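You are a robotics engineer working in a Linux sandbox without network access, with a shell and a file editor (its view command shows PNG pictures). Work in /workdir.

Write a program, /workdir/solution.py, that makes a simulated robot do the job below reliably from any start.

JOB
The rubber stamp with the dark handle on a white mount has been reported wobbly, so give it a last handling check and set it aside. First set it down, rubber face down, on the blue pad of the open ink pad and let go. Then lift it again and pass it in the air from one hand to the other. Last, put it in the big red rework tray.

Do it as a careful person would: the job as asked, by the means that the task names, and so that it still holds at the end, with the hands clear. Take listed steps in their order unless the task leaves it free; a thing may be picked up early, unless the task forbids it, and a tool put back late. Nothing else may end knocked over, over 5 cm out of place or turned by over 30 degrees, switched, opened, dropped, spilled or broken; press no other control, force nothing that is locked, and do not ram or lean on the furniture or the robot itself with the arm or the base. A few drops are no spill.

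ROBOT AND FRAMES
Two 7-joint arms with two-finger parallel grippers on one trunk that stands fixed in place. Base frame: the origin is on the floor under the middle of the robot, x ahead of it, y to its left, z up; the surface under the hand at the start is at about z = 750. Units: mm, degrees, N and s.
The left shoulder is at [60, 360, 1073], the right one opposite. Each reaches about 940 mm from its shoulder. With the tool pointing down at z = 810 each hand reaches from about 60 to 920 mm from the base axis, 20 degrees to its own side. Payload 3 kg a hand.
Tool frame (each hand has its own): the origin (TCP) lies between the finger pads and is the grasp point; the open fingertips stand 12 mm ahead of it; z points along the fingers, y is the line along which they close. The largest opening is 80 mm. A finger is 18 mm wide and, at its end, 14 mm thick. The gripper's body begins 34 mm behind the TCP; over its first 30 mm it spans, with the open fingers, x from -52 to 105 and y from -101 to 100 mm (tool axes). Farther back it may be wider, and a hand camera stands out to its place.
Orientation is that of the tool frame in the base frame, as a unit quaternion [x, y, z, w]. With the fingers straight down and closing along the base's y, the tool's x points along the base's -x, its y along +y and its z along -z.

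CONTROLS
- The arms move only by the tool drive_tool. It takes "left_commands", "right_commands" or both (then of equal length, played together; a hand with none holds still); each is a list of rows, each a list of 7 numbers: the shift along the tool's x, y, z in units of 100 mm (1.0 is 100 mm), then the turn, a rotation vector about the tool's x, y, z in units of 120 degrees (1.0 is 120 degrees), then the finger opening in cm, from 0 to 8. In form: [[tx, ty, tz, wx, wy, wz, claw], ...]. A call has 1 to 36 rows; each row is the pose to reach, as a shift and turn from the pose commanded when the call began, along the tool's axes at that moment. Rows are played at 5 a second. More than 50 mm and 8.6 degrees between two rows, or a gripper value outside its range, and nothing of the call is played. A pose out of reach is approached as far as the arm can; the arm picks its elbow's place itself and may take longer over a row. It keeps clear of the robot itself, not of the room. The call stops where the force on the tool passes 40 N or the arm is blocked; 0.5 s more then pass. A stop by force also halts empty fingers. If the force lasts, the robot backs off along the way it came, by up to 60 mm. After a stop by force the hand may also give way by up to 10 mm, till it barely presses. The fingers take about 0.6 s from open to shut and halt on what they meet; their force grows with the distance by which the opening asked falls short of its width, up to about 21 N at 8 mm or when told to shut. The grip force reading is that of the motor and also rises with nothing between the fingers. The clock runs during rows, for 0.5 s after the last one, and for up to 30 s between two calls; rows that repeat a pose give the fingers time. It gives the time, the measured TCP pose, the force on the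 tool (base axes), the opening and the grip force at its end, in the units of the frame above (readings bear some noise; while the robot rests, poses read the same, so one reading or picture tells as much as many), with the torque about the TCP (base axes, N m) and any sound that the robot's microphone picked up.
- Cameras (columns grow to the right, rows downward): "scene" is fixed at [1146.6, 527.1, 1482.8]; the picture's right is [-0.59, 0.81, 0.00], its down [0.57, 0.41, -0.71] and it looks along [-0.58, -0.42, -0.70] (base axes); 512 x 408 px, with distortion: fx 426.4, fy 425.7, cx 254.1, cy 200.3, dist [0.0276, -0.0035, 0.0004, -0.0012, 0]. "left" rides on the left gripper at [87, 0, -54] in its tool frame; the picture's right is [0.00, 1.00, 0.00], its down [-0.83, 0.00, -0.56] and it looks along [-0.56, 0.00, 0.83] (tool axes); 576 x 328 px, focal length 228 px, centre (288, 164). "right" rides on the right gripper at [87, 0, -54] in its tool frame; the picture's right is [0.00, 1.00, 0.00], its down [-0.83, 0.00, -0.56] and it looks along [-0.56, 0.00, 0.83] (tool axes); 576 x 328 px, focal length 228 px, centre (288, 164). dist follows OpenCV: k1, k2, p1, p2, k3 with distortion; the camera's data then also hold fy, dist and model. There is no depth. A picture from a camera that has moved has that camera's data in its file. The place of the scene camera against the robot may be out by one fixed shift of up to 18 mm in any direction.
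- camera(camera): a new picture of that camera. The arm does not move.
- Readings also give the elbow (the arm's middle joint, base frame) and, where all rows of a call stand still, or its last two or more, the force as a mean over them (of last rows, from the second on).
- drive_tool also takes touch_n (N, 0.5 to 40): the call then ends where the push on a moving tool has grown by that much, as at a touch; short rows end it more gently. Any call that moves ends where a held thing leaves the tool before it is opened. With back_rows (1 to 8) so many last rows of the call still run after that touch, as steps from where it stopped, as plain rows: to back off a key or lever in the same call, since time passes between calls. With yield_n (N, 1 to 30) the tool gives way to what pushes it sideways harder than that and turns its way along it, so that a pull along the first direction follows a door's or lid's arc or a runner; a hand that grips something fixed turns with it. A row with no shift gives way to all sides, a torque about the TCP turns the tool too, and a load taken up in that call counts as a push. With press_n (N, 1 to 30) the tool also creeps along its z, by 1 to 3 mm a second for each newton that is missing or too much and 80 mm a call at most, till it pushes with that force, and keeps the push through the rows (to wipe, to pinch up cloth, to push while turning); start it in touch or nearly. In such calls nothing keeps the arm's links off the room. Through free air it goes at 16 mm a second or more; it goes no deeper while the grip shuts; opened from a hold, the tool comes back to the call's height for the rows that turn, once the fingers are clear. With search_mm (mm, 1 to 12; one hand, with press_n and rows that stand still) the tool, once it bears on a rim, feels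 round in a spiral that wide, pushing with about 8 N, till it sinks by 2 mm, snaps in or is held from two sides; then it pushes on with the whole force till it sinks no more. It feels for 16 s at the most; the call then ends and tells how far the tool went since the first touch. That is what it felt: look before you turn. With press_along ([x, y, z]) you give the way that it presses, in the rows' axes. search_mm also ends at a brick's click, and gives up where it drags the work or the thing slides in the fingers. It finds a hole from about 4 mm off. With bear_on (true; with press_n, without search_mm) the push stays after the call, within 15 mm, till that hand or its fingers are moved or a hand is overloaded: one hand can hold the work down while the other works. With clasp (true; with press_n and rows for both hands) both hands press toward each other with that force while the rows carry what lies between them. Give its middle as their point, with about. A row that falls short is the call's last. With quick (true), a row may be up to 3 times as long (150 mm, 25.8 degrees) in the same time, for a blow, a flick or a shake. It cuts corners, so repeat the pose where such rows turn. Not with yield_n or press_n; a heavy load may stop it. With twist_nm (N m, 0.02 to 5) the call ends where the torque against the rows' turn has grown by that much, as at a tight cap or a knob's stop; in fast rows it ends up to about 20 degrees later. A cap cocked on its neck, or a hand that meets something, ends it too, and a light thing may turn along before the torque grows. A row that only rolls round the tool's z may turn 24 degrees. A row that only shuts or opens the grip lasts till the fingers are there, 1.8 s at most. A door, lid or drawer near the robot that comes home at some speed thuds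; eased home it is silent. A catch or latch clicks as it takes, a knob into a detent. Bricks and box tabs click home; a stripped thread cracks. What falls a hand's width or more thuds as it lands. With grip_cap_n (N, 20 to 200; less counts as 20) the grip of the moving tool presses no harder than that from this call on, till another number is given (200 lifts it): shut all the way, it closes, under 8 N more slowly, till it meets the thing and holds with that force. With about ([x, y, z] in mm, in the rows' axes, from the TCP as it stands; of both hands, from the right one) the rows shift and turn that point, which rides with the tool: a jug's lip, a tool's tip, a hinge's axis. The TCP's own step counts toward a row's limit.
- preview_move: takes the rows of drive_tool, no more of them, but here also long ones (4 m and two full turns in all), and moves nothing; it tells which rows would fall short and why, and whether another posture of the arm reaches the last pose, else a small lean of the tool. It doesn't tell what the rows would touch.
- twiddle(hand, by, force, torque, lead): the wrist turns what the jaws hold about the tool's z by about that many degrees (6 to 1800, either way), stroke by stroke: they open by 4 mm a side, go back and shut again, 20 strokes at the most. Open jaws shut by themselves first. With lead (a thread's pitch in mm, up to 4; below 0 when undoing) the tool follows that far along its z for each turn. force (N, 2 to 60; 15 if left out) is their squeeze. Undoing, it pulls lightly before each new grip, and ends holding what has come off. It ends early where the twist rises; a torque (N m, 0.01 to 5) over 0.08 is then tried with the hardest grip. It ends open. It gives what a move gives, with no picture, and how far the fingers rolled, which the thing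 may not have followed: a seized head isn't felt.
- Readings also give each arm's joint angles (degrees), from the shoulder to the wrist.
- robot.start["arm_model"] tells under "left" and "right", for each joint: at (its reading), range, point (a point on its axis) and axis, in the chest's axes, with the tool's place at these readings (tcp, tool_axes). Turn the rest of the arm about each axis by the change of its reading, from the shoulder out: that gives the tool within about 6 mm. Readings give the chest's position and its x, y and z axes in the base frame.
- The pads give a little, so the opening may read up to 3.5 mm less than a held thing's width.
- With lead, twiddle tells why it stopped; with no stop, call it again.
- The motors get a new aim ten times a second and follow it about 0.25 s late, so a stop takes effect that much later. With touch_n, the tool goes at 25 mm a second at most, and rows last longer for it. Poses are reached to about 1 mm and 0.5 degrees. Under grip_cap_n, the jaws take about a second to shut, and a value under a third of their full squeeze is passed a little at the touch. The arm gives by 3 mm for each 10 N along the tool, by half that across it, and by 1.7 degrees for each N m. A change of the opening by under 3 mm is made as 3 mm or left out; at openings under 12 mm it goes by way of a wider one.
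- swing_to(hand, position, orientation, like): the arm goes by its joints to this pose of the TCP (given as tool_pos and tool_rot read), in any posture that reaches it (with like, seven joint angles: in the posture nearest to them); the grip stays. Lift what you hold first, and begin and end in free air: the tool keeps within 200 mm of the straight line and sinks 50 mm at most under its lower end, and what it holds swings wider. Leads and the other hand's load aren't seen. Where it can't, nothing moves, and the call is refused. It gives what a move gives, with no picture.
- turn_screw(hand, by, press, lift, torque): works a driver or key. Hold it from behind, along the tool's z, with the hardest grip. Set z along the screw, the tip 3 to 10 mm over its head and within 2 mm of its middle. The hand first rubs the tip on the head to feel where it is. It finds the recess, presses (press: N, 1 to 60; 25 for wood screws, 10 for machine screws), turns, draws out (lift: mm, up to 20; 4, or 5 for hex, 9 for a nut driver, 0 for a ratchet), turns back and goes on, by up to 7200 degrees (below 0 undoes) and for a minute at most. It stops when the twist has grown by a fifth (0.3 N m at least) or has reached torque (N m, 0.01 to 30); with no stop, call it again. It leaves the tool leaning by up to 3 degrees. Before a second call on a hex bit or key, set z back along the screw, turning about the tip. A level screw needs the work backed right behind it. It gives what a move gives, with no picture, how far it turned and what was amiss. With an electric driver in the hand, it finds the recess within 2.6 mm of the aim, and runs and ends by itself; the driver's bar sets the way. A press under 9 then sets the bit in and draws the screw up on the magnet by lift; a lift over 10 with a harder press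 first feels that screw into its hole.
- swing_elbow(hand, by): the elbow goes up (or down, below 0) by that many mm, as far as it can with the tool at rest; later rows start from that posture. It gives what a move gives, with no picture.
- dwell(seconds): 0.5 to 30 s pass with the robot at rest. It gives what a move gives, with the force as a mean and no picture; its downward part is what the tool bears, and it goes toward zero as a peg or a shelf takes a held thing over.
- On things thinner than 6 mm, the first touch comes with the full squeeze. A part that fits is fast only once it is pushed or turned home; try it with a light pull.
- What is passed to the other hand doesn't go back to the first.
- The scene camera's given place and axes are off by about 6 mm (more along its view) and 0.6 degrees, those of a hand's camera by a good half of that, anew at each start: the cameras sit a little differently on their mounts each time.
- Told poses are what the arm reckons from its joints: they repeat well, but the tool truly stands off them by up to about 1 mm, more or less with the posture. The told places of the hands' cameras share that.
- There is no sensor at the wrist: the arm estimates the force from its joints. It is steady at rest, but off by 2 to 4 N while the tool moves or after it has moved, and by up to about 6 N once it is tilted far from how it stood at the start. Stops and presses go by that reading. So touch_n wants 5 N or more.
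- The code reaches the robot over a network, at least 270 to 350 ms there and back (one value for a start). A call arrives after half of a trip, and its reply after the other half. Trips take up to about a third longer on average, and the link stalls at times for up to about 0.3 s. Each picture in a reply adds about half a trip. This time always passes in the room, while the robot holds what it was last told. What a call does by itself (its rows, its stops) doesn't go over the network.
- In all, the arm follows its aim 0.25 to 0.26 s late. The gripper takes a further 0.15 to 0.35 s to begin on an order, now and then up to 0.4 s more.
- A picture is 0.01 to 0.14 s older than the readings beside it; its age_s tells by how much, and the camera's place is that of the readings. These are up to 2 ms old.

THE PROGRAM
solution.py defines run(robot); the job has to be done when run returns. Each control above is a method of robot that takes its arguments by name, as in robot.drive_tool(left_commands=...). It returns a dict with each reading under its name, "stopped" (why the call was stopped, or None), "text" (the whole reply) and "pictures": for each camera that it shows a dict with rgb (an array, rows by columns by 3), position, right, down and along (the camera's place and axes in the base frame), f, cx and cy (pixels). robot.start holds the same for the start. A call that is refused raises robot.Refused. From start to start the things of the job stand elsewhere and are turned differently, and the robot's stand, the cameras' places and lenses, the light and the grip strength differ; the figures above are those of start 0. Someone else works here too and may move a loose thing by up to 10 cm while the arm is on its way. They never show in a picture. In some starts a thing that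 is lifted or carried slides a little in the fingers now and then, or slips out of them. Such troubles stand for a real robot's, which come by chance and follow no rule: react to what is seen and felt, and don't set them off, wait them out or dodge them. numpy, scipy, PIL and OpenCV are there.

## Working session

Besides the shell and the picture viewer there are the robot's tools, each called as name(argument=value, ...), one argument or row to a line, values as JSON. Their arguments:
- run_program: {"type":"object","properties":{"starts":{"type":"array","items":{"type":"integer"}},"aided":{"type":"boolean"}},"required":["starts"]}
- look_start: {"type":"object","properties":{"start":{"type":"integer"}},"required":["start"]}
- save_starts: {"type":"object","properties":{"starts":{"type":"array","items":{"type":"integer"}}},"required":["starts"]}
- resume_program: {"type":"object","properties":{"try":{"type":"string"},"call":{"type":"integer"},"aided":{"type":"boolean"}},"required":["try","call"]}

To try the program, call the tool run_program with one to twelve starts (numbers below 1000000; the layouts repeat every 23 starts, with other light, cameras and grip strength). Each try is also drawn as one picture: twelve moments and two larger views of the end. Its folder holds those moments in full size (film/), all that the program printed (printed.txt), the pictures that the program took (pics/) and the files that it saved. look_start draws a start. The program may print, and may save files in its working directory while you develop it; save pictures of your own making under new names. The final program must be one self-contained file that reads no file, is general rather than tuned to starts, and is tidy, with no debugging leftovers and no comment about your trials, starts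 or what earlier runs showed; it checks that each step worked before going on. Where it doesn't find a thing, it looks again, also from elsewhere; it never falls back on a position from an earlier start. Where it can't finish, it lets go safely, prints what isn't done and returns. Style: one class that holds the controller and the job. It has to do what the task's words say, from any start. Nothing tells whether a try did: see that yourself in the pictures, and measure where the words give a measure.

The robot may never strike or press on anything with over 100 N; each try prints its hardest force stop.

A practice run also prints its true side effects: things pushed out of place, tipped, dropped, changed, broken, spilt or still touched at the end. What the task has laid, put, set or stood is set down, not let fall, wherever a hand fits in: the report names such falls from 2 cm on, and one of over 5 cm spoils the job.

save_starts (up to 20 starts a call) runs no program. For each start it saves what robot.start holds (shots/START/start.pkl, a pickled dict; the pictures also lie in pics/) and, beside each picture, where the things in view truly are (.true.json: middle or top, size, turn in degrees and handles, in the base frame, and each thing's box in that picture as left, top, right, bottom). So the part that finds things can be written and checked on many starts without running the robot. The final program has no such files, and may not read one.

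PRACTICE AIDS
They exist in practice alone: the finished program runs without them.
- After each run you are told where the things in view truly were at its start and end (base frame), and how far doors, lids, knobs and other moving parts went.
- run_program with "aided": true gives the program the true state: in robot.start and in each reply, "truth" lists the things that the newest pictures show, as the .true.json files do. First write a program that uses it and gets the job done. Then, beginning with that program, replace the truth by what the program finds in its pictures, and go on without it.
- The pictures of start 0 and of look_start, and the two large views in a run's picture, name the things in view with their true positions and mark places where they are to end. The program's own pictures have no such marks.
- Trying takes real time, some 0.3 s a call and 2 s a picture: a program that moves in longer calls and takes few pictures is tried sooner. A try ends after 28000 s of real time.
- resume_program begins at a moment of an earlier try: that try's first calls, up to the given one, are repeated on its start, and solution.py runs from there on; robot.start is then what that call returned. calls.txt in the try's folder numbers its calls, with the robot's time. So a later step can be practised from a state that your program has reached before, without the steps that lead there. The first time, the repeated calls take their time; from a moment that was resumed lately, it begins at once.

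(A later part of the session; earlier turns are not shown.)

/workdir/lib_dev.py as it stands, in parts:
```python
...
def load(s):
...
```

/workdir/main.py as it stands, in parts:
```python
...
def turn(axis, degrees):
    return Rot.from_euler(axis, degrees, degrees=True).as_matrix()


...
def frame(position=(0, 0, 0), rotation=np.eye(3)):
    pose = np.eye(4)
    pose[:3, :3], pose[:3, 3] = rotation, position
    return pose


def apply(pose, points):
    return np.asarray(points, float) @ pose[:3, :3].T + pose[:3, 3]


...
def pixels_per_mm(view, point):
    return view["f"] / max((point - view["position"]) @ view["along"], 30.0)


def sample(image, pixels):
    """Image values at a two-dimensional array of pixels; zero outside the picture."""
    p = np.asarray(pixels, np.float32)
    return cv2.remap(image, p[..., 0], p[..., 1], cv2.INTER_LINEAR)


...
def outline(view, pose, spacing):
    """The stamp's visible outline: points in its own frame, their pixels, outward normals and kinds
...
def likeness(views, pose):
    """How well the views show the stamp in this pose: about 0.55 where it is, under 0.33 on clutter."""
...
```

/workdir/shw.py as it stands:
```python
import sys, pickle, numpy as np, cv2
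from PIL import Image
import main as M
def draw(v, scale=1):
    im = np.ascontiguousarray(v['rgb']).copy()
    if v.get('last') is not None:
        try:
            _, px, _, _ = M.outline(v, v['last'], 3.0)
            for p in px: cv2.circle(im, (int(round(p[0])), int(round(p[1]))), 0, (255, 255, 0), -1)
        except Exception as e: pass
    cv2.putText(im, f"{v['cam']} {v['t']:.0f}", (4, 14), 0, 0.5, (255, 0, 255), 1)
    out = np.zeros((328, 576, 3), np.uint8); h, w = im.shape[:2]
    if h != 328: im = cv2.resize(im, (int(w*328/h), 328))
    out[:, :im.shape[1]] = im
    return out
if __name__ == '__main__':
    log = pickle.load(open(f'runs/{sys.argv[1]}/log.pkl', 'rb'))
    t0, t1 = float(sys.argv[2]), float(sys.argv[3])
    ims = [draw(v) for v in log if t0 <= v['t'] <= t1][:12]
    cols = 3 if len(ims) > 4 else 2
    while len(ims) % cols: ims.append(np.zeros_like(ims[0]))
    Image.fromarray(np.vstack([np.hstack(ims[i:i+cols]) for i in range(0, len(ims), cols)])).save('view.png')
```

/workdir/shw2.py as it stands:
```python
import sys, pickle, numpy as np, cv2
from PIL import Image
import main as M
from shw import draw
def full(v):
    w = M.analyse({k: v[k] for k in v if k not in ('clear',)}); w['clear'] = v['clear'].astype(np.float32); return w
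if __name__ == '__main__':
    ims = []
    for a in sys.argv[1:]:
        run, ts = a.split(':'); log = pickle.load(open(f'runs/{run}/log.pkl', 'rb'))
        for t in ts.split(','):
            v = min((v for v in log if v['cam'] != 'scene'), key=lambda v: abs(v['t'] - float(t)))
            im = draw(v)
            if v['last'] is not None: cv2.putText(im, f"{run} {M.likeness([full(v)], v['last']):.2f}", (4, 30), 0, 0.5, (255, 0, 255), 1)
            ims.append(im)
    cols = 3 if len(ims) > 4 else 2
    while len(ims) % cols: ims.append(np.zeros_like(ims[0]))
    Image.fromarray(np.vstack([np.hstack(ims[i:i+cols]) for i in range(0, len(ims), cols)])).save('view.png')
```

```bash
cd /workdir && awk '$1+0>=245 && $1+0<=280 {p=1} $1+0>296 && $1+0<370 {p=0} $1+0>=370 {p=1} p' runs/011_start21/trace.txt | cut -c1-220 | sed -e 's/q \[[^]]*\]//' | head -110
```

```text
 245.9     l n=10 at [533.1 112.9 900.1] err 1.5 w 80.0 F [-0.2, 0.2, 0.0]   
 249.9     l n=9 at [530.8 112.5 939.4] err 1.0 w 80.0 F [1.0, 0.6, -3.2]   
 249.9 > pick left
         stamp [546.7 133.1 770.4] tilt 82 ('TRUE-err', [-7.6, -3.0, -5.7], (-6.6), 'tilt', 89) grip ('left', 'knob', 'lean', 18, 'tostand', -64, (0.11), (18.5))
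 254.3     l n=9 at [568.2  59.5 873.9] err 1.3 w 42.0 F [-1.1, 0.0, -1.1]   
 255.4     l n=1 at [569.1  60.8 835.3] err 0.8 w 42.0 F [1.0, 0.2, -1.3]   
 257.0     l n=1 at [570.   60.7 833.3] err 1.3 w 42.0 F [0.4, -0.4, -1.4]   
 260.3     l n=11 at [563.9  76.6 784. ] err 1.7 w 42.0 F [1.7, 1.8, 0.8]  {'touch_n': 7} stopped in row 11 (left hand): the force on the tool changed
 262.5     l n=2 at [564.   76.6 784. ] err 0.1 w 24.4 F [2.1, 1.6, 0.1]   
 264.0     l n=3 at [563.9  76.8 829.1] err 0.2 w 24.4 F [-0.2, -0.8, -3.7]   
         held: knob [-1.7 -0.6  5.4] axis [-64.1  -0. ] x [0.28, 0.77, -0.57] like 0.15 ('TRUE-err', [-7.0, -2.8, -5.3], (-6.1), 'tilt', 89)
 264.0 > bring_over tray 150
 265.8     l n=2 at [563.7  76.  882.1] err 0.9 w 24.4 F [0.4, 2.7, -1.1]   
 268.7     l n=10 at [568.7 371.8 928.1] err 1.1 w 24.4 F [-0.9, 1.1, -0.8]   
         held: knob [-1.7 -0.6  5.4] axis [-64.1  -0. ] x [0.28, 0.77, -0.57] like 0.13 ('TRUE-err', [-6.6, 0.7, -5.8], (-6.9), 'tilt', 106)
         see tray 0.95 0.49 ([570.0, 382.0], 89)
 268.7 > set_down 753.5
 270.6     l n=1 at [569.  382.7 928.1] err 0.9 w 24.4 F [1.0, 0.1, -0.2]   
 272.6     l n=6 at [569.6 382.1 811.2] err 0.6 w 24.4 F [-0.6, 0.9, -2.3]   
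 274.7     l n=6 at [569.5 381.5 784.8] err 1.0 w 24.4 F [0.2, 0.8, -0.4]  {'touch_n': 6} 
 277.7     l n=11 at [569.7 382.7 773.1] err 0.9 w 24.4 F [1.9, -0.5, 0.1]  {'touch_n': 5} 
 277.7 !! RuntimeError('the stamp met nothing to rest on')
 277.7 > draw_back
 279.4     l n=4 at [568.9 382.7 826.7] err 0.9 w 24.4 F [0.4, 0.6, -0.4]   
         held: knob [-1.7 -0.6  5.4] axis [-64.1  -0. ] x [0.28, 0.77, -0.57] like 0.06 ('TRUE-err', [-7.3, 0.6, -6.3], (-6.1), 'tilt', 105)
 281.2 > put_away
 281.2 > bring_over tray 150
 283.1     l n=2 at [568.5 382.7 869. ] err 0.5 w 24.4 F [-0.3, 1.3, -2.2]   
 284.4     l n=2 at [569.5 381.9 927.3] err 0.2 w 24.4 F [-0.3, -0.4, -0.1]   
         held: knob [-1.7 -0.6  5.4] axis [-64.1  -0. ] x [0.28, 0.77, -0.57] like 0.12 ('TRUE-err', [-7.7, 0.8, -5.6], (-6.0), 'tilt', 105)
         see tray 0.96 0.49 ([570.0, 391.0], 90)
 284.4 > set_down 753.5
 286.4     l n=1 at [570.8 391.4 927.7] err 0.9 w 24.4 F [2.3, -0.2, 0.1]   
 288.4     l n=6 at [569.9 392.1 809.8] err 1.1 w 24.4 F [0.6, -1.1, -1.5]   
 290.4     l n=5 at [569.5 391.5 786.2] err 0.7 w 24.4 F [1.3, 1.9, -0.8]  {'touch_n': 6} 
 293.6     l n=12 at [570.  391.1 772.4] err 0.4 w 24.4 F [-1.9, 1.2, -0.1]  {'touch_n': 5} 
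 293.6 !! RuntimeError('the stamp met nothing to rest on')
 293.6 > draw_back
 295.3     l n=4 at [569.7 391.2 827.7] err 0.7 w 24.4 F [0.7, -0.5, -2.0]   
         held: knob [-1.7 -0.6  5.4] axis [-64.1  -0. ] x [0.28, 0.77, -0.57] like 0.07 ('TRUE-err', [-7.8, 1.1, -5.1], (-5.8), 'tilt', 105)
 370.0     l n=5 at [571.6 393.2 786.3] err 0.9 w 24.4 F [1.2, -0.9, -0.7]  {'touch_n': 6} 
 373.2     l n=12 at [571.8 392.6 772.6] err 0.7 w 24.4 F [-0.6, 0.4, -1.1]  {'touch_n': 5} 
 373.2 !! RuntimeError('the stamp met nothing to rest on')
 373.2 > draw_back
 374.9     l n=4 at [570.4 392.6 826.5] err 1.6 w 24.4 F [1.1, 0.0, -2.0]   
         held: knob [-1.7 -0.6  5.4] axis [-64.1  -0. ] x [0.28, 0.77, -0.57] like 0.06 ('TRUE-err', [-8.0, 0.5, -5.4], (-6.1), 'tilt', 105)
 376.7 > put_away
 376.7 > bring_over tray 150
 378.6     l n=2 at [570.5 392.7 870.1] err 0.8 w 24.4 F [1.3, 0.5, -1.9]   
 379.9     l n=2 at [570.9 393.5 927.2] err 0.7 w 24.4 F [0.6, -0.1, -2.0]   
         held: knob [-1.7 -0.6  5.4] axis [-64.1  -0. ] x [0.28, 0.77, -0.57] like 0.11 ('TRUE-err', [-7.4, 1.4, -5.7], (-5.9), 'tilt', 105)
         see tray 0.94 0.5 ([570.0, 377.0], 90)
 379.9 > find_place tray left
 385.9     l n=19 at [ 549.7  380.4 1009.5] err 0.9 w 24.4 F [2.2, 0.2, -3.0]   
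         see tray 0.92 0.76 ([568.0, 373.0], 90)
 391.3     l n=19 at [567.8 372.8 927.2] err 0.5 w 24.4 F [-0.6, -0.6, 0.2]   
         held: knob [-1.7 -0.6  5.4] axis [-64.1  -0. ] x [0.28, 0.77, -0.57] like 0.11 ('TRUE-err', [-7.7, 0.7, -5.6], (-5.8), 'tilt', 105)
         see tray 0.94 0.49 ([569.0, 383.0], 89)
 391.3 > set_down 753.5
 393.3     l n=1 at [569.5 383.  927. ] err 0.5 w 24.4 F [0.9, 1.0, 0.1]   
 395.5     l n=6 at [569.9 382.  811. ] err 0.8 w 24.4 F [0.1, 1.6, -0.3]   
 397.5     l n=6 at [569.2 383.1 785.3] err 0.7 w 24.4 F [0.6, 0.7, -0.4]  {'touch_n': 6} 
 400.6     l n=11 at [569.9 382.3 772.9] err 0.6 w 24.4 F [0.3, -0.5, -1.0]  {'touch_n': 5} 
 400.6 !! RuntimeError('the stamp met nothing to rest on')
 400.6 > draw_back
 402.3     l n=4 at [569.9 382.4 827.4] err 0.3 w 24.4 F [0.0, 1.6, -2.7]   
         held: knob [-1.7 -0.6  5.4] axis [-64.1  -0. ] x [0.28, 0.77, -0.57] like 0.07 ('TRUE-err', [-7.4, 1.3, -5.5], (-5.9), 'tilt', 105)
 404.2 > put_away
 404.2 > bring_over tray 150
 406.1     l n=2 at [569.7 382.6 868.6] err 0.6 w 24.4 F [0.2, -0.2, -1.3]   
 407.5     l n=2 at [569.5 382.2 928. ] err 1.0 w 24.4 F [0.7, -0.5, -2.0]   
         held: knob [-1.7 -0.6  5.4] axis [-64.1  -0. ] x [0.28, 0.77, -0.57] like 0.11 ('TRUE-err', [-7.7, 1.1, -4.9], (-5.9), 'tilt', 105)
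         see tray 0.95 0.49 ([571.0, 392.0], 90)
 407.5 > set_down 753.5
 409.4     l n=1 at [570.8 392.5 927.3] err 0.8 w 24.4 F [-0.2, -0.7, 0.1]   
 411.5     l n=6 at [570.3 391.7 810.9] err 0.8 w 24.4 F [0.3, 1.3, -1.0]   
 413.5     l n=6 at [570.7 392.  785.1] err 0.6 w 24.4 F [0.8, 0.5, 2.1]  {'touch_n': 6} 
 415.6     l n=11 at [571.2 391.6 780.7] err 8.1 w 24.4 F [0.0, 2.0, -0.6]  {'touch_n': 5} stopped in row 6 (left hand): the force on the tool changed 
 417.3     l n=2 at [571.3 391.6 780.7] err 0.1 w 48.4 F [0.1, 2.2, -0.1]   
 418.9     l n=4 at [570.9 375.3 830. ] err 1.0 w 48.4 F [0.6, 0.4, -1.3]   
 420.2     l n=2 at [570.8 375.  919.8] err 0.4 w 80.0 F [1.3, 1.4, -1.8]   
         see tray 1.01 0.56 ([570.0, 392.0], 90)
```

```bash
cd /workdir && python shw.py 011_start21 243 280
```

```text
(no output)
```

View /workdir/view.png

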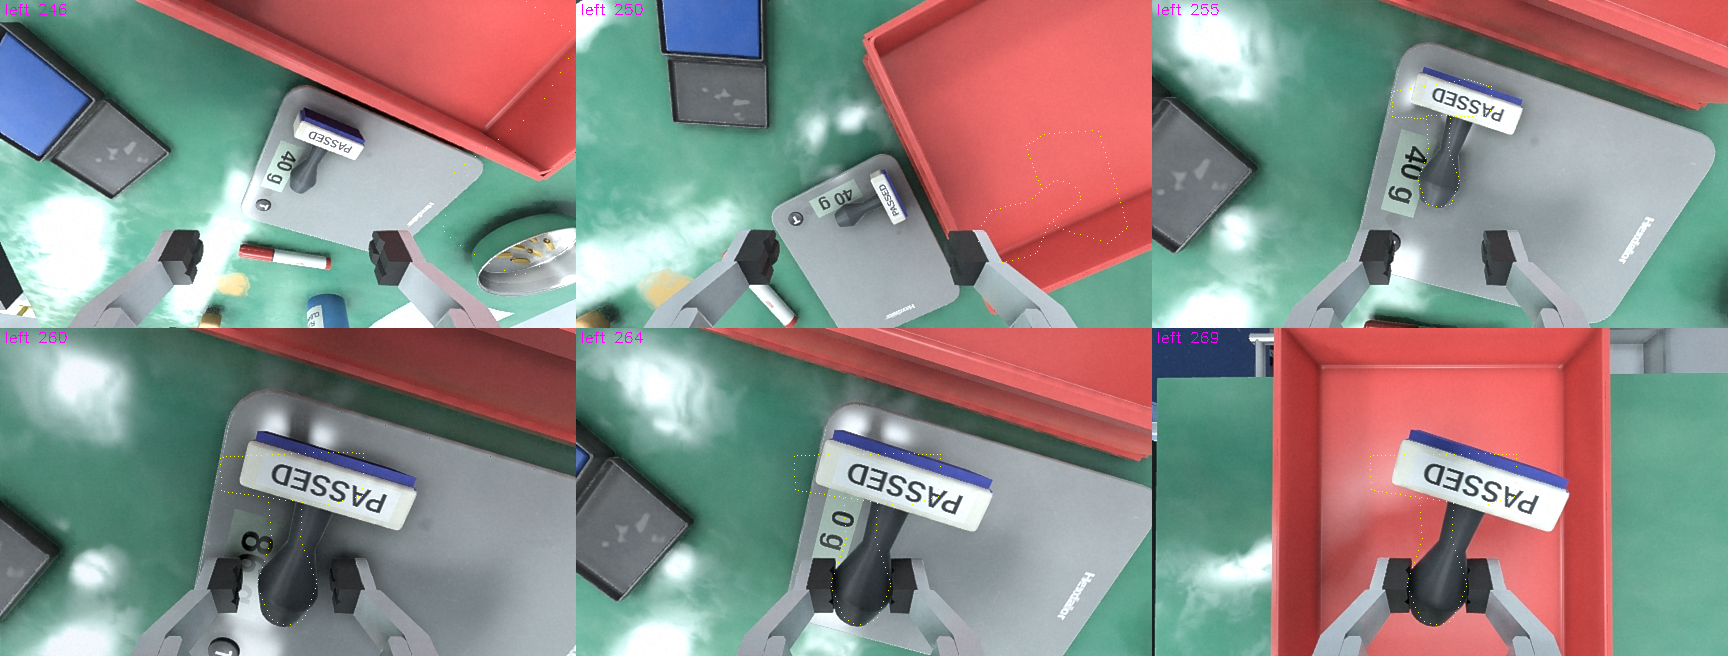

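```bash
cd /workdir && f() { awk -v a=$2 -v b=$3 '$1 ~ /^[0-9]+\.[0-9]$/ {t=$1+0} t>=a && t<=b' runs/$1/trace.txt | sed -e 's/q \[[^]]*\]//' | cut -c1-200; echo; }; f 011_start20 143 200; f 011_start20 226 238;  f 011_start20 262 280; f 011_start22 234 244; python shw2.py 011_start14:211,216 011_start15:189,193 011_start19:272,473,586 011_start20:209,233,158 011_start22:239,262
```

```text
 143.3     r n=10 at [471.5  36.8 899. ] err 1.3 w 79.8 F [1.3, -2.0, 0.3]   
         stamp [494.3  14.6 775. ] tilt 104 ('TRUE-err', [0.5, -0.3, -2.8], (-0.3), 'tilt', 104) grip ('right', 'knob', 'lean', 0, 'tostand', -104, (0.32), (0.0))
 143.3 > pick right
         stamp [494.3  14.6 775. ] tilt 104 ('TRUE-err', [0.5, -0.3, -2.8], (-0.3), 'tilt', 104) grip ('right', 'knob', 'lean', 0, 'tostand', -104, (0.32), (0.0))
 146.4     r n=7 at [452.7  54.3 870.6] err 0.8 w 41.7 F [-1.4, 0.4, -0.4]   
 147.7     r n=2 at [453.2  54.8 819.3] err 0.7 w 41.7 F [0.1, -0.3, 0.9]   
 151.1     r n=11 at [452.4  55.  766.4] err 0.2 w 41.7 F [0.5, -1.0, 0.2]  {'touch_n': 7} 
 153.8     r n=2 at [452.5  54.9 766.6] err 0.2 w 25.2 F [0.4, -0.4, -0.1]   
 155.2     r n=3 at [452.1  54.8 811.8] err 0.5 w 25.5 F [1.4, 0.2, -0.6]   
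         held: knob [ 0.7 -0.3 11.9] axis [-58.5  -2.3] x [0.19, 0.91, -0.38] like 0.59 ('TRUE-err', [-0.1, 0.4, 0.2], (-1.4), 'tilt', 60)
 155.2 > set_aside
 157.4     r n=2 at [451.6  54.3 865.6] err 0.7 w 25.2 F [1.5, 1.3, -1.3]   
 162.6     r n=22 at [ 475.2 -169.   865. ] err 0.7 w 25.2 F [-0.6, -0.8, -1.6]   
 164.4     r n=5 at [ 479.7 -220.2  865.4] err 0.4 w 25.2 F [1.5, -1.0, -0.9]   
 165.6     r n=2 at [ 480.5 -219.6  827.2] err 0.9 w 25.2 F [0.0, -0.7, 0.5]   
         held: knob [ 0.7 -0.3 11.9] axis [-58.5  -2.3] x [0.19, 0.91, -0.38] like 0.53 ('TRUE-err', [1.1, -0.6, 0.3], (-1.4), 'tilt', 95)
 165.6 > set_down 750.0
 167.2     r n=1 at [ 479.7 -220.   810.7] err 0.3 w 25.2 F [0.7, -2.4, -0.1]   
 169.2     r n=6 at [ 480.1 -220.   785. ] err 0.6 w 25.2 F [0.1, -0.5, -0.1]  {'touch_n': 6} 
 172.2     r n=11 at [ 480. -220.  773.] err 0.4 w 25.2 F [1.1, -0.6, 1.0]  {'touch_n': 5} 
 172.2 !! RuntimeError('the stamp met nothing to rest on')
 172.2 > draw_back
 173.9     r n=4 at [ 479.6 -219.2  829.8] err 1.2 w 25.2 F [0.8, -0.1, -1.8]   
         held: knob [ 0.2 -0.3 12.9] axis [-67.3  -2. ] x [0.14, 0.9, -0.41] like 0.55 ('TRUE-err', [-0.5, 0.5, -1.8], (-1.6), 'tilt', 104)
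 175.7 > hand_over
 175.7 > set_aside
 177.8     r n=2 at [ 479.8 -260.8  821.8] err 1.1 w 25.2 F [0.5, -0.8, -1.4]   
         held: knob [ 0.2 -0.3 12.9] axis [-67.3  -2. ] x [0.14, 0.9, -0.41] like 0.53 ('TRUE-err', [-1.2, 0.0, -0.8], (-1.6), 'tilt', 104)
 177.8 > set_down 750.0
 179.3     r n=1 at [ 480.9 -259.4  804.5] err 1.3 w 25.2 F [0.5, -0.1, -0.9]   
 181.2     r n=5 at [ 479.1 -260.8  780. ] err 1.2 w 25.2 F [-0.4, 0.1, 0.4]  {'touch_n': 6} 
 183.1     r n=11 at [ 480.  -260.5  776.4] err 9.3 w 25.2 F [-1.2, -0.7, 0.3]  {'touch_n': 5} stopped in row 5 (right hand): the force on the tool changed
 184.7     r n=2 at [ 479.9 -260.4  776.5] err 0.2 w 49.2 F [-0.1, -1.0, 0.2]   
 186.3     r n=4 at [ 493.9 -269.3  826.4] err 0.8 w 49.2 F [-0.1, -0.7, -0.6]   
 187.5     r n=2 at [ 494.4 -269.7  875.9] err 0.8 w 49.2 F [1.8, -0.9, -0.6]   
 190.5     r n=11 at [ 480.4 -260.3  951. ] err 1.1 w 49.2 F [0.9, -0.7, -0.9]   
 190.5 > find_stamp right
 192.4     r n=5 at [ 425.3 -224.3 1070.1] err 0.2 w 80.1 F [0.9, -1.2, -0.8]   
         see ink pad 0.99 1.0 ([422.0, -27.0], -165)
 192.4 > examine right
 195.6     r n=8 at [ 449.7 -233.7  898.7] err 1.3 w 80.1 F [1.2, -1.5, 0.4]   
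 199.3     r n=10 at [ 451.6 -233.3  901. ] err 1.1 w 80.1 F [1.1, -0.1, -0.9]   
         stamp [ 426.5 -214.9  761.1] tilt 89 ('TRUE-err', [0.4, -0.7, -1.2], (-0.1), 'tilt', 89) grip ('right', 'knob', 'lean', 10, 'tostand', 79, (0.68), (0.4))
 199.3 > pick right
         stamp [ 426.5 -214.9  761.1] tilt 89 ('TRUE-err', [0.4, -0.7, -1.2], (-0.1), 'tilt', 89) grip ('right', 'knob', 'lean', 10, 'tostand', 79, (0.68), (0.4))

 226.5     r n=10 at [ 452.1 -232.9  899.3] err 1.3 w 80.1 F [0.6, -0.9, 0.9]   
         stamp [ 426.8 -214.4  759.9] tilt 89 ('TRUE-err', [0.6, -0.2, -2.2], (-0.4), 'tilt', 89) grip ('right', 'knob', 'lean', 20, 'tostand', 69, (0.74), (1.9))
 226.5 > pick right
         stamp [ 426.8 -214.4  759.9] tilt 89 ('TRUE-err', [0.6, -0.2, -2.2], (-0.4), 'tilt', 89) grip ('right', 'knob', 'lean', 20, 'tostand', 69, (0.74), (1.9))
 231.4     r n=15 at [ 489.6 -260.1  878.3] err 0.9 w 42.0 F [1.2, 0.0, -0.2]   
 232.6     r n=2 at [ 489.7 -261.1  816.8] err 0.7 w 42.0 F [2.0, -1.0, 0.5]   
 236.2     r n=11 at [ 476.5 -250.7  771.5] err 5.6 w 42.0 F [0.2, -0.5, -0.3]  {'touch_n': 7} stopped in row 11 (right hand): the force on the tool change
 237.8     r n=2 at [ 476.2 -250.3  770.8] err 4.8 w 42.0 F [0.7, 0.1, 0.1]  {'touch_n': 7} stopped in row 2 (right hand): the force on the tool changed
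 237.8 !! RuntimeError("something is in the fingers' way")
 237.8 > draw_back

 264.4     r n=12 at [ 434.9 -219.6  765.7] err 0.7 w 80.1 F [-0.2, 0.3, -0.4]  {'touch_n': 7} 
 267.1     r n=2 at [ 434.9 -219.7  765.8] err 0.1 w 57.6 F [-0.2, 0.3, -0.5]   
 268.5     r n=3 at [ 434.6 -220.   810.8] err 0.4 w 57.6 F [0.6, -1.8, -0.9]   
         held: knob [49.   0.2  2.2] axis [88.6  0.1] x [0.0, -1.0, 0.0] like 0.4 ('TRUE-err', [-0.1, -0.7, -1.5], (-0.1), 'tilt', 90)
 268.5 > set_aside
 270.3     r n=1 at [ 434.7 -219.5  815. ] err 0.5 w 57.6 F [0.8, -1.2, -1.4]   
 275.9     r n=22 at [ 459.  -220.1  812.9] err 0.3 w 47.7 F [0.1, -0.1, -0.5]   stopped in row 22 (right hand): the held thing left the tool
 275.9 !! RuntimeError('the stamp slipped out of the fingers')
 275.9 > draw_back
 276.6     r n=4 at [ 458.7 -219.9  817.1] err 65.8 w 0.0 F [0.3, -0.4, -1.5]   stopped in row 1 (right hand): the held thing left the tool;
 276.6 !! RuntimeError('the right arm was stopped')
 276.6 > draw_back
 278.3     r n=4 at [ 457.4 -219.2  886.6] err 0.7 w 0.0 F [1.0, -0.9, -1.2]   

 234.9     l n=10 at [662.7  22.9 900.8] err 1.0 w 80.0 F [-0.2, -0.5, 1.6]   
 234.9 > pick left
         stamp [697.2   3.8 760. ] tilt 89 ('TRUE-err', [0.0, 0.1, -2.4], (0.2), 'tilt', 89) grip ('left', 'ends', 'lean', 0, 'tostand', 89, (0.4), (0.1))
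 238.0     l n=6 at [687.9   8.4 869.6] err 1.0 w 80.0 F [0.2, 0.8, 0.9]   
 239.2     l n=2 at [688.4   9.8 820. ] err 1.0 w 80.0 F [0.0, -0.3, 1.9]   
 242.4     l n=11 at [688.4   9.9 780. ] err 14.6 w 80.0 F [-0.4, 0.1, 2.4]  {'touch_n': 7} stopped in row 10 (left hand): the force on the tool changed
 243.7     l n=3 at [688.2   9.7 779.8] err 14.4 w 80.0 F [-1.8, 1.0, 1.2]  {'touch_n': 7} stopped in row 3 (left hand): the force on the tool changed 
 243.7 !! RuntimeError("something is in the fingers' way")
 243.7 > draw_back
```

View /workdir/view.png

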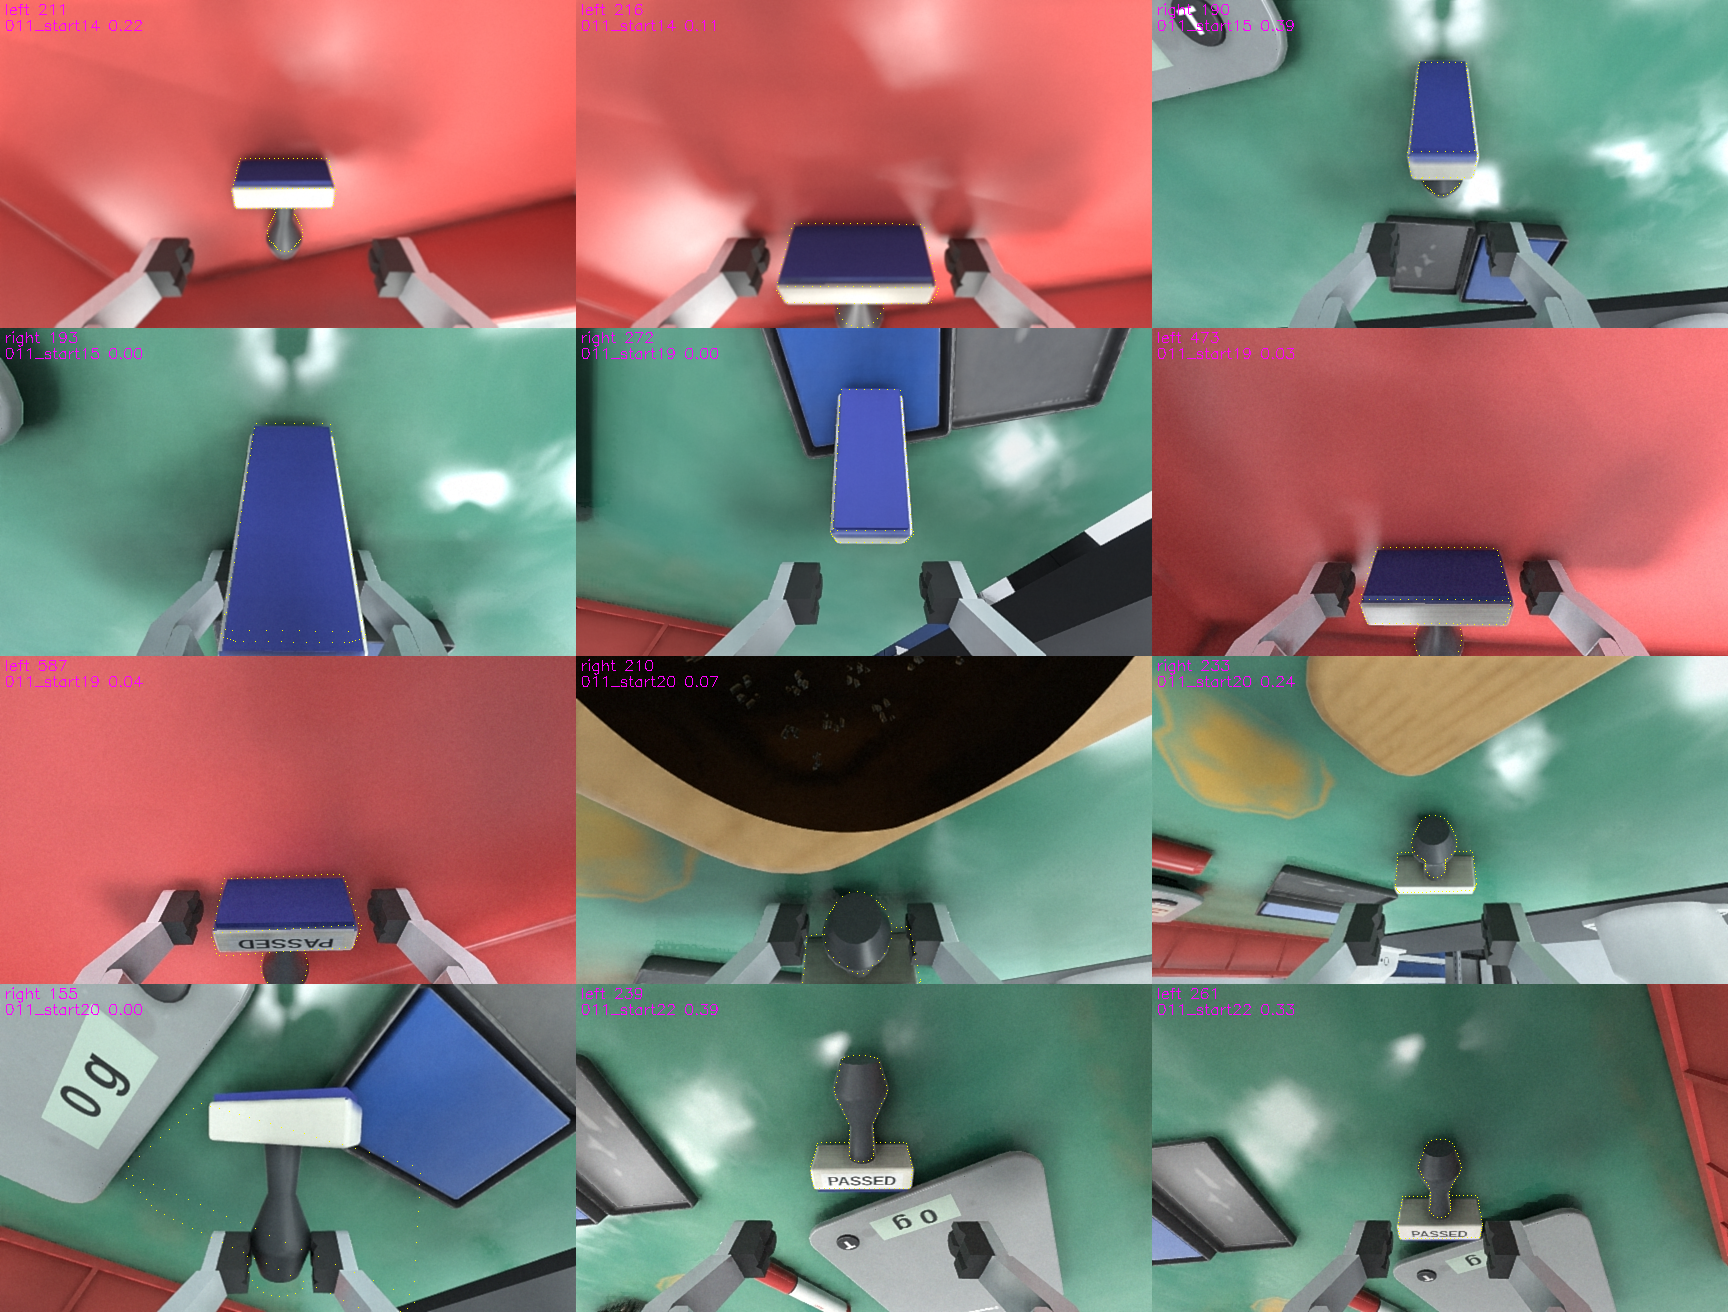

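```bash
cd /workdir && cat > t4.py <<'EOF'
import pickle, numpy as np, glob, sys, re
import main as M
from shw2 import full
from multiprocessing import Pool
def contrast(view, pose):
    _, pixels, normals, kinds = M.outline(view, pose, 3.0)
    reach = max(2.0, 2.5 * M.pixels_per_mm(view, M.apply(pose, M.NECK_MIDDLE)))
    ends = np.stack([pixels - reach * normals, pixels + reach * normals])
    tone, clear = M.sample(view['tone'], ends), M.sample(view['clear'], ends).min(0)
    return (np.linalg.norm(tone[0] - tone[1], axis=1) > 0.25) @ clear / max(clear.sum(), 1)
def job(run):
    out = []
    rng = np.random.default_rng(0)
    log = [v for v in pickle.load(open(run + '/log.pkl', 'rb')) if v['cam'] != 'scene']
    lines = open(run + '/trace.txt').read().splitlines()
    times = [float(l.split()[0]) for l in lines if '> pick' in l]
    seen = []
    for t in times:
        for v in [v for v in log if v['t'] > t][:2]:
            if v['last'] is None or v['t'] > t + 16 or v['position'][2] > 960: continue
            if any(np.abs(v['position'] - k).max() < 4 for k in seen): continue
            seen.append(v['position'])
            w = full(v); p = v['last']
            err = np.linalg.norm(M.apply(p, (0, 0, 37)) - v['truth']['centre']) if v['truth'] else -1
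            offs = [contrast(w, M.frame(M.turn('z', rng.uniform(0, 360))[:, 0] * rng.uniform(25, 60)) @ p) for a in range(4)]
            out.append((run[5:], round(v['t']), err, M.likeness([w], p), contrast(w, p), offs))
    return out
res = sum(Pool(4).map(job, sorted(glob.glob('runs/00[89]_*') + glob.glob('runs/01*'))), [])
good = [r for r in res if 0 <= r[2] < 5]; bad = [r for r in res if r[2] > 15]
print(len(good), 'good', np.percentile([r[4] for r in good], [0, 1, 2, 5, 10, 50]).round(2))
print('moved', np.sort([r[4] for r in bad]).round(2))
print('offs', np.percentile(sum([r[5] for r in good], []), [50, 75, 90, 95, 99, 100]).round(2))
for r in good:
    if r[4] < 0.6: print(r[:2], np.round(r[2:5], 2))
print('low likeness', sorted((round(r[3], 2), round(r[4], 2)) for r in good if r[3] < 0.17))
EOF
python t4.py | sed 's/np.float[0-9]*//g'
python - <<'EOF'
import pickle, numpy as np, cv2
from PIL import Image
rows = []
for run, t in (('011_start22', 235), ('011_start21', 246), ('011_start20', 143)):
    log = pickle.load(open(f'/workdir/runs/{run}/log.pkl', 'rb'))
    v = min((v for v in log if v['cam'] != 'scene'), key=lambda v: abs(v['t'] - t))
    rgb = cv2.GaussianBlur(v['rgb'].astype(np.float32), (0, 0), .5); light = rgb.mean(2)
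    g, b = (rgb[..., 1] - rgb[..., 0]) / (light + 25), (rgb[..., 2] - rgb[..., 1]) / (light + 25)
    ims = [v['rgb']]
    for thr in (0.13, 0.22):
        m = (g > thr) & (b < -0.03) & (light > 45); im = v['rgb'].copy(); im[m] = (0, 0, 0); ims.append(im)
    rows.append(np.hstack(ims))
Image.fromarray(np.vstack(rows)).resize((1296, 738)).save('/workdir/view.png')
EOF
```

```text
282 good [0.48 0.53 0.58 0.64 0.78 0.97]
moved [0.   0.05 0.05 0.09 0.12 0.16 0.18 0.24]
offs [0.17 0.26 0.35 0.42 0.54 0.64]
('009_start20', 72) [1.83 0.17 0.55]
('009_start20', 215) [3.39 0.16 0.58]
('011_start17', 214) [3.12 0.1  0.54]
('011_start17', 244) [2.62 0.12 0.59]
('011_start19', 107) [3.01 0.19 0.48]
('011_start19', 133) [2.63 0.19 0.53]
('011_start21', 151) [1.05 0.19 0.52]
low likeness [((0.0), (0.64)), ((0.0), (0.94)), ((0.0), (0.96)), ((0.0), (1.0)), ((0.03), (1.0)), ((0.04), (0.6)), ((0.04), (0.99)), ((0.05), (0.87)), ((0.06), (0.95)), ((0.07), (0.61)), ((0.07), (0.66)), ((0.09), (0.99)), ((0.1), (0.54)), ((0.1), (0.64)), ((0.1), (0.83)), ((0.11), (0.61)), ((0.11), (0.62)), ((0.11), (0.82)), ((0.11), (1.0)), ((0.12), (0.59)), ((0.12), (0.64)), ((0.12), (0.69)), ((0.12), (0.95)), ((0.12), (0.98)), ((0.13), (0.66)), ((0.13), (0.76)), ((0.13), (0.77)), ((0.13), (0.92)), ((0.14), (0.76)), ((0.14), (0.95)), ((0.16), (0.58)), ((0.16), (0.62)), ((0.16), (0.63)), ((0.17), (0.55)), ((0.17), (0.7))]
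```

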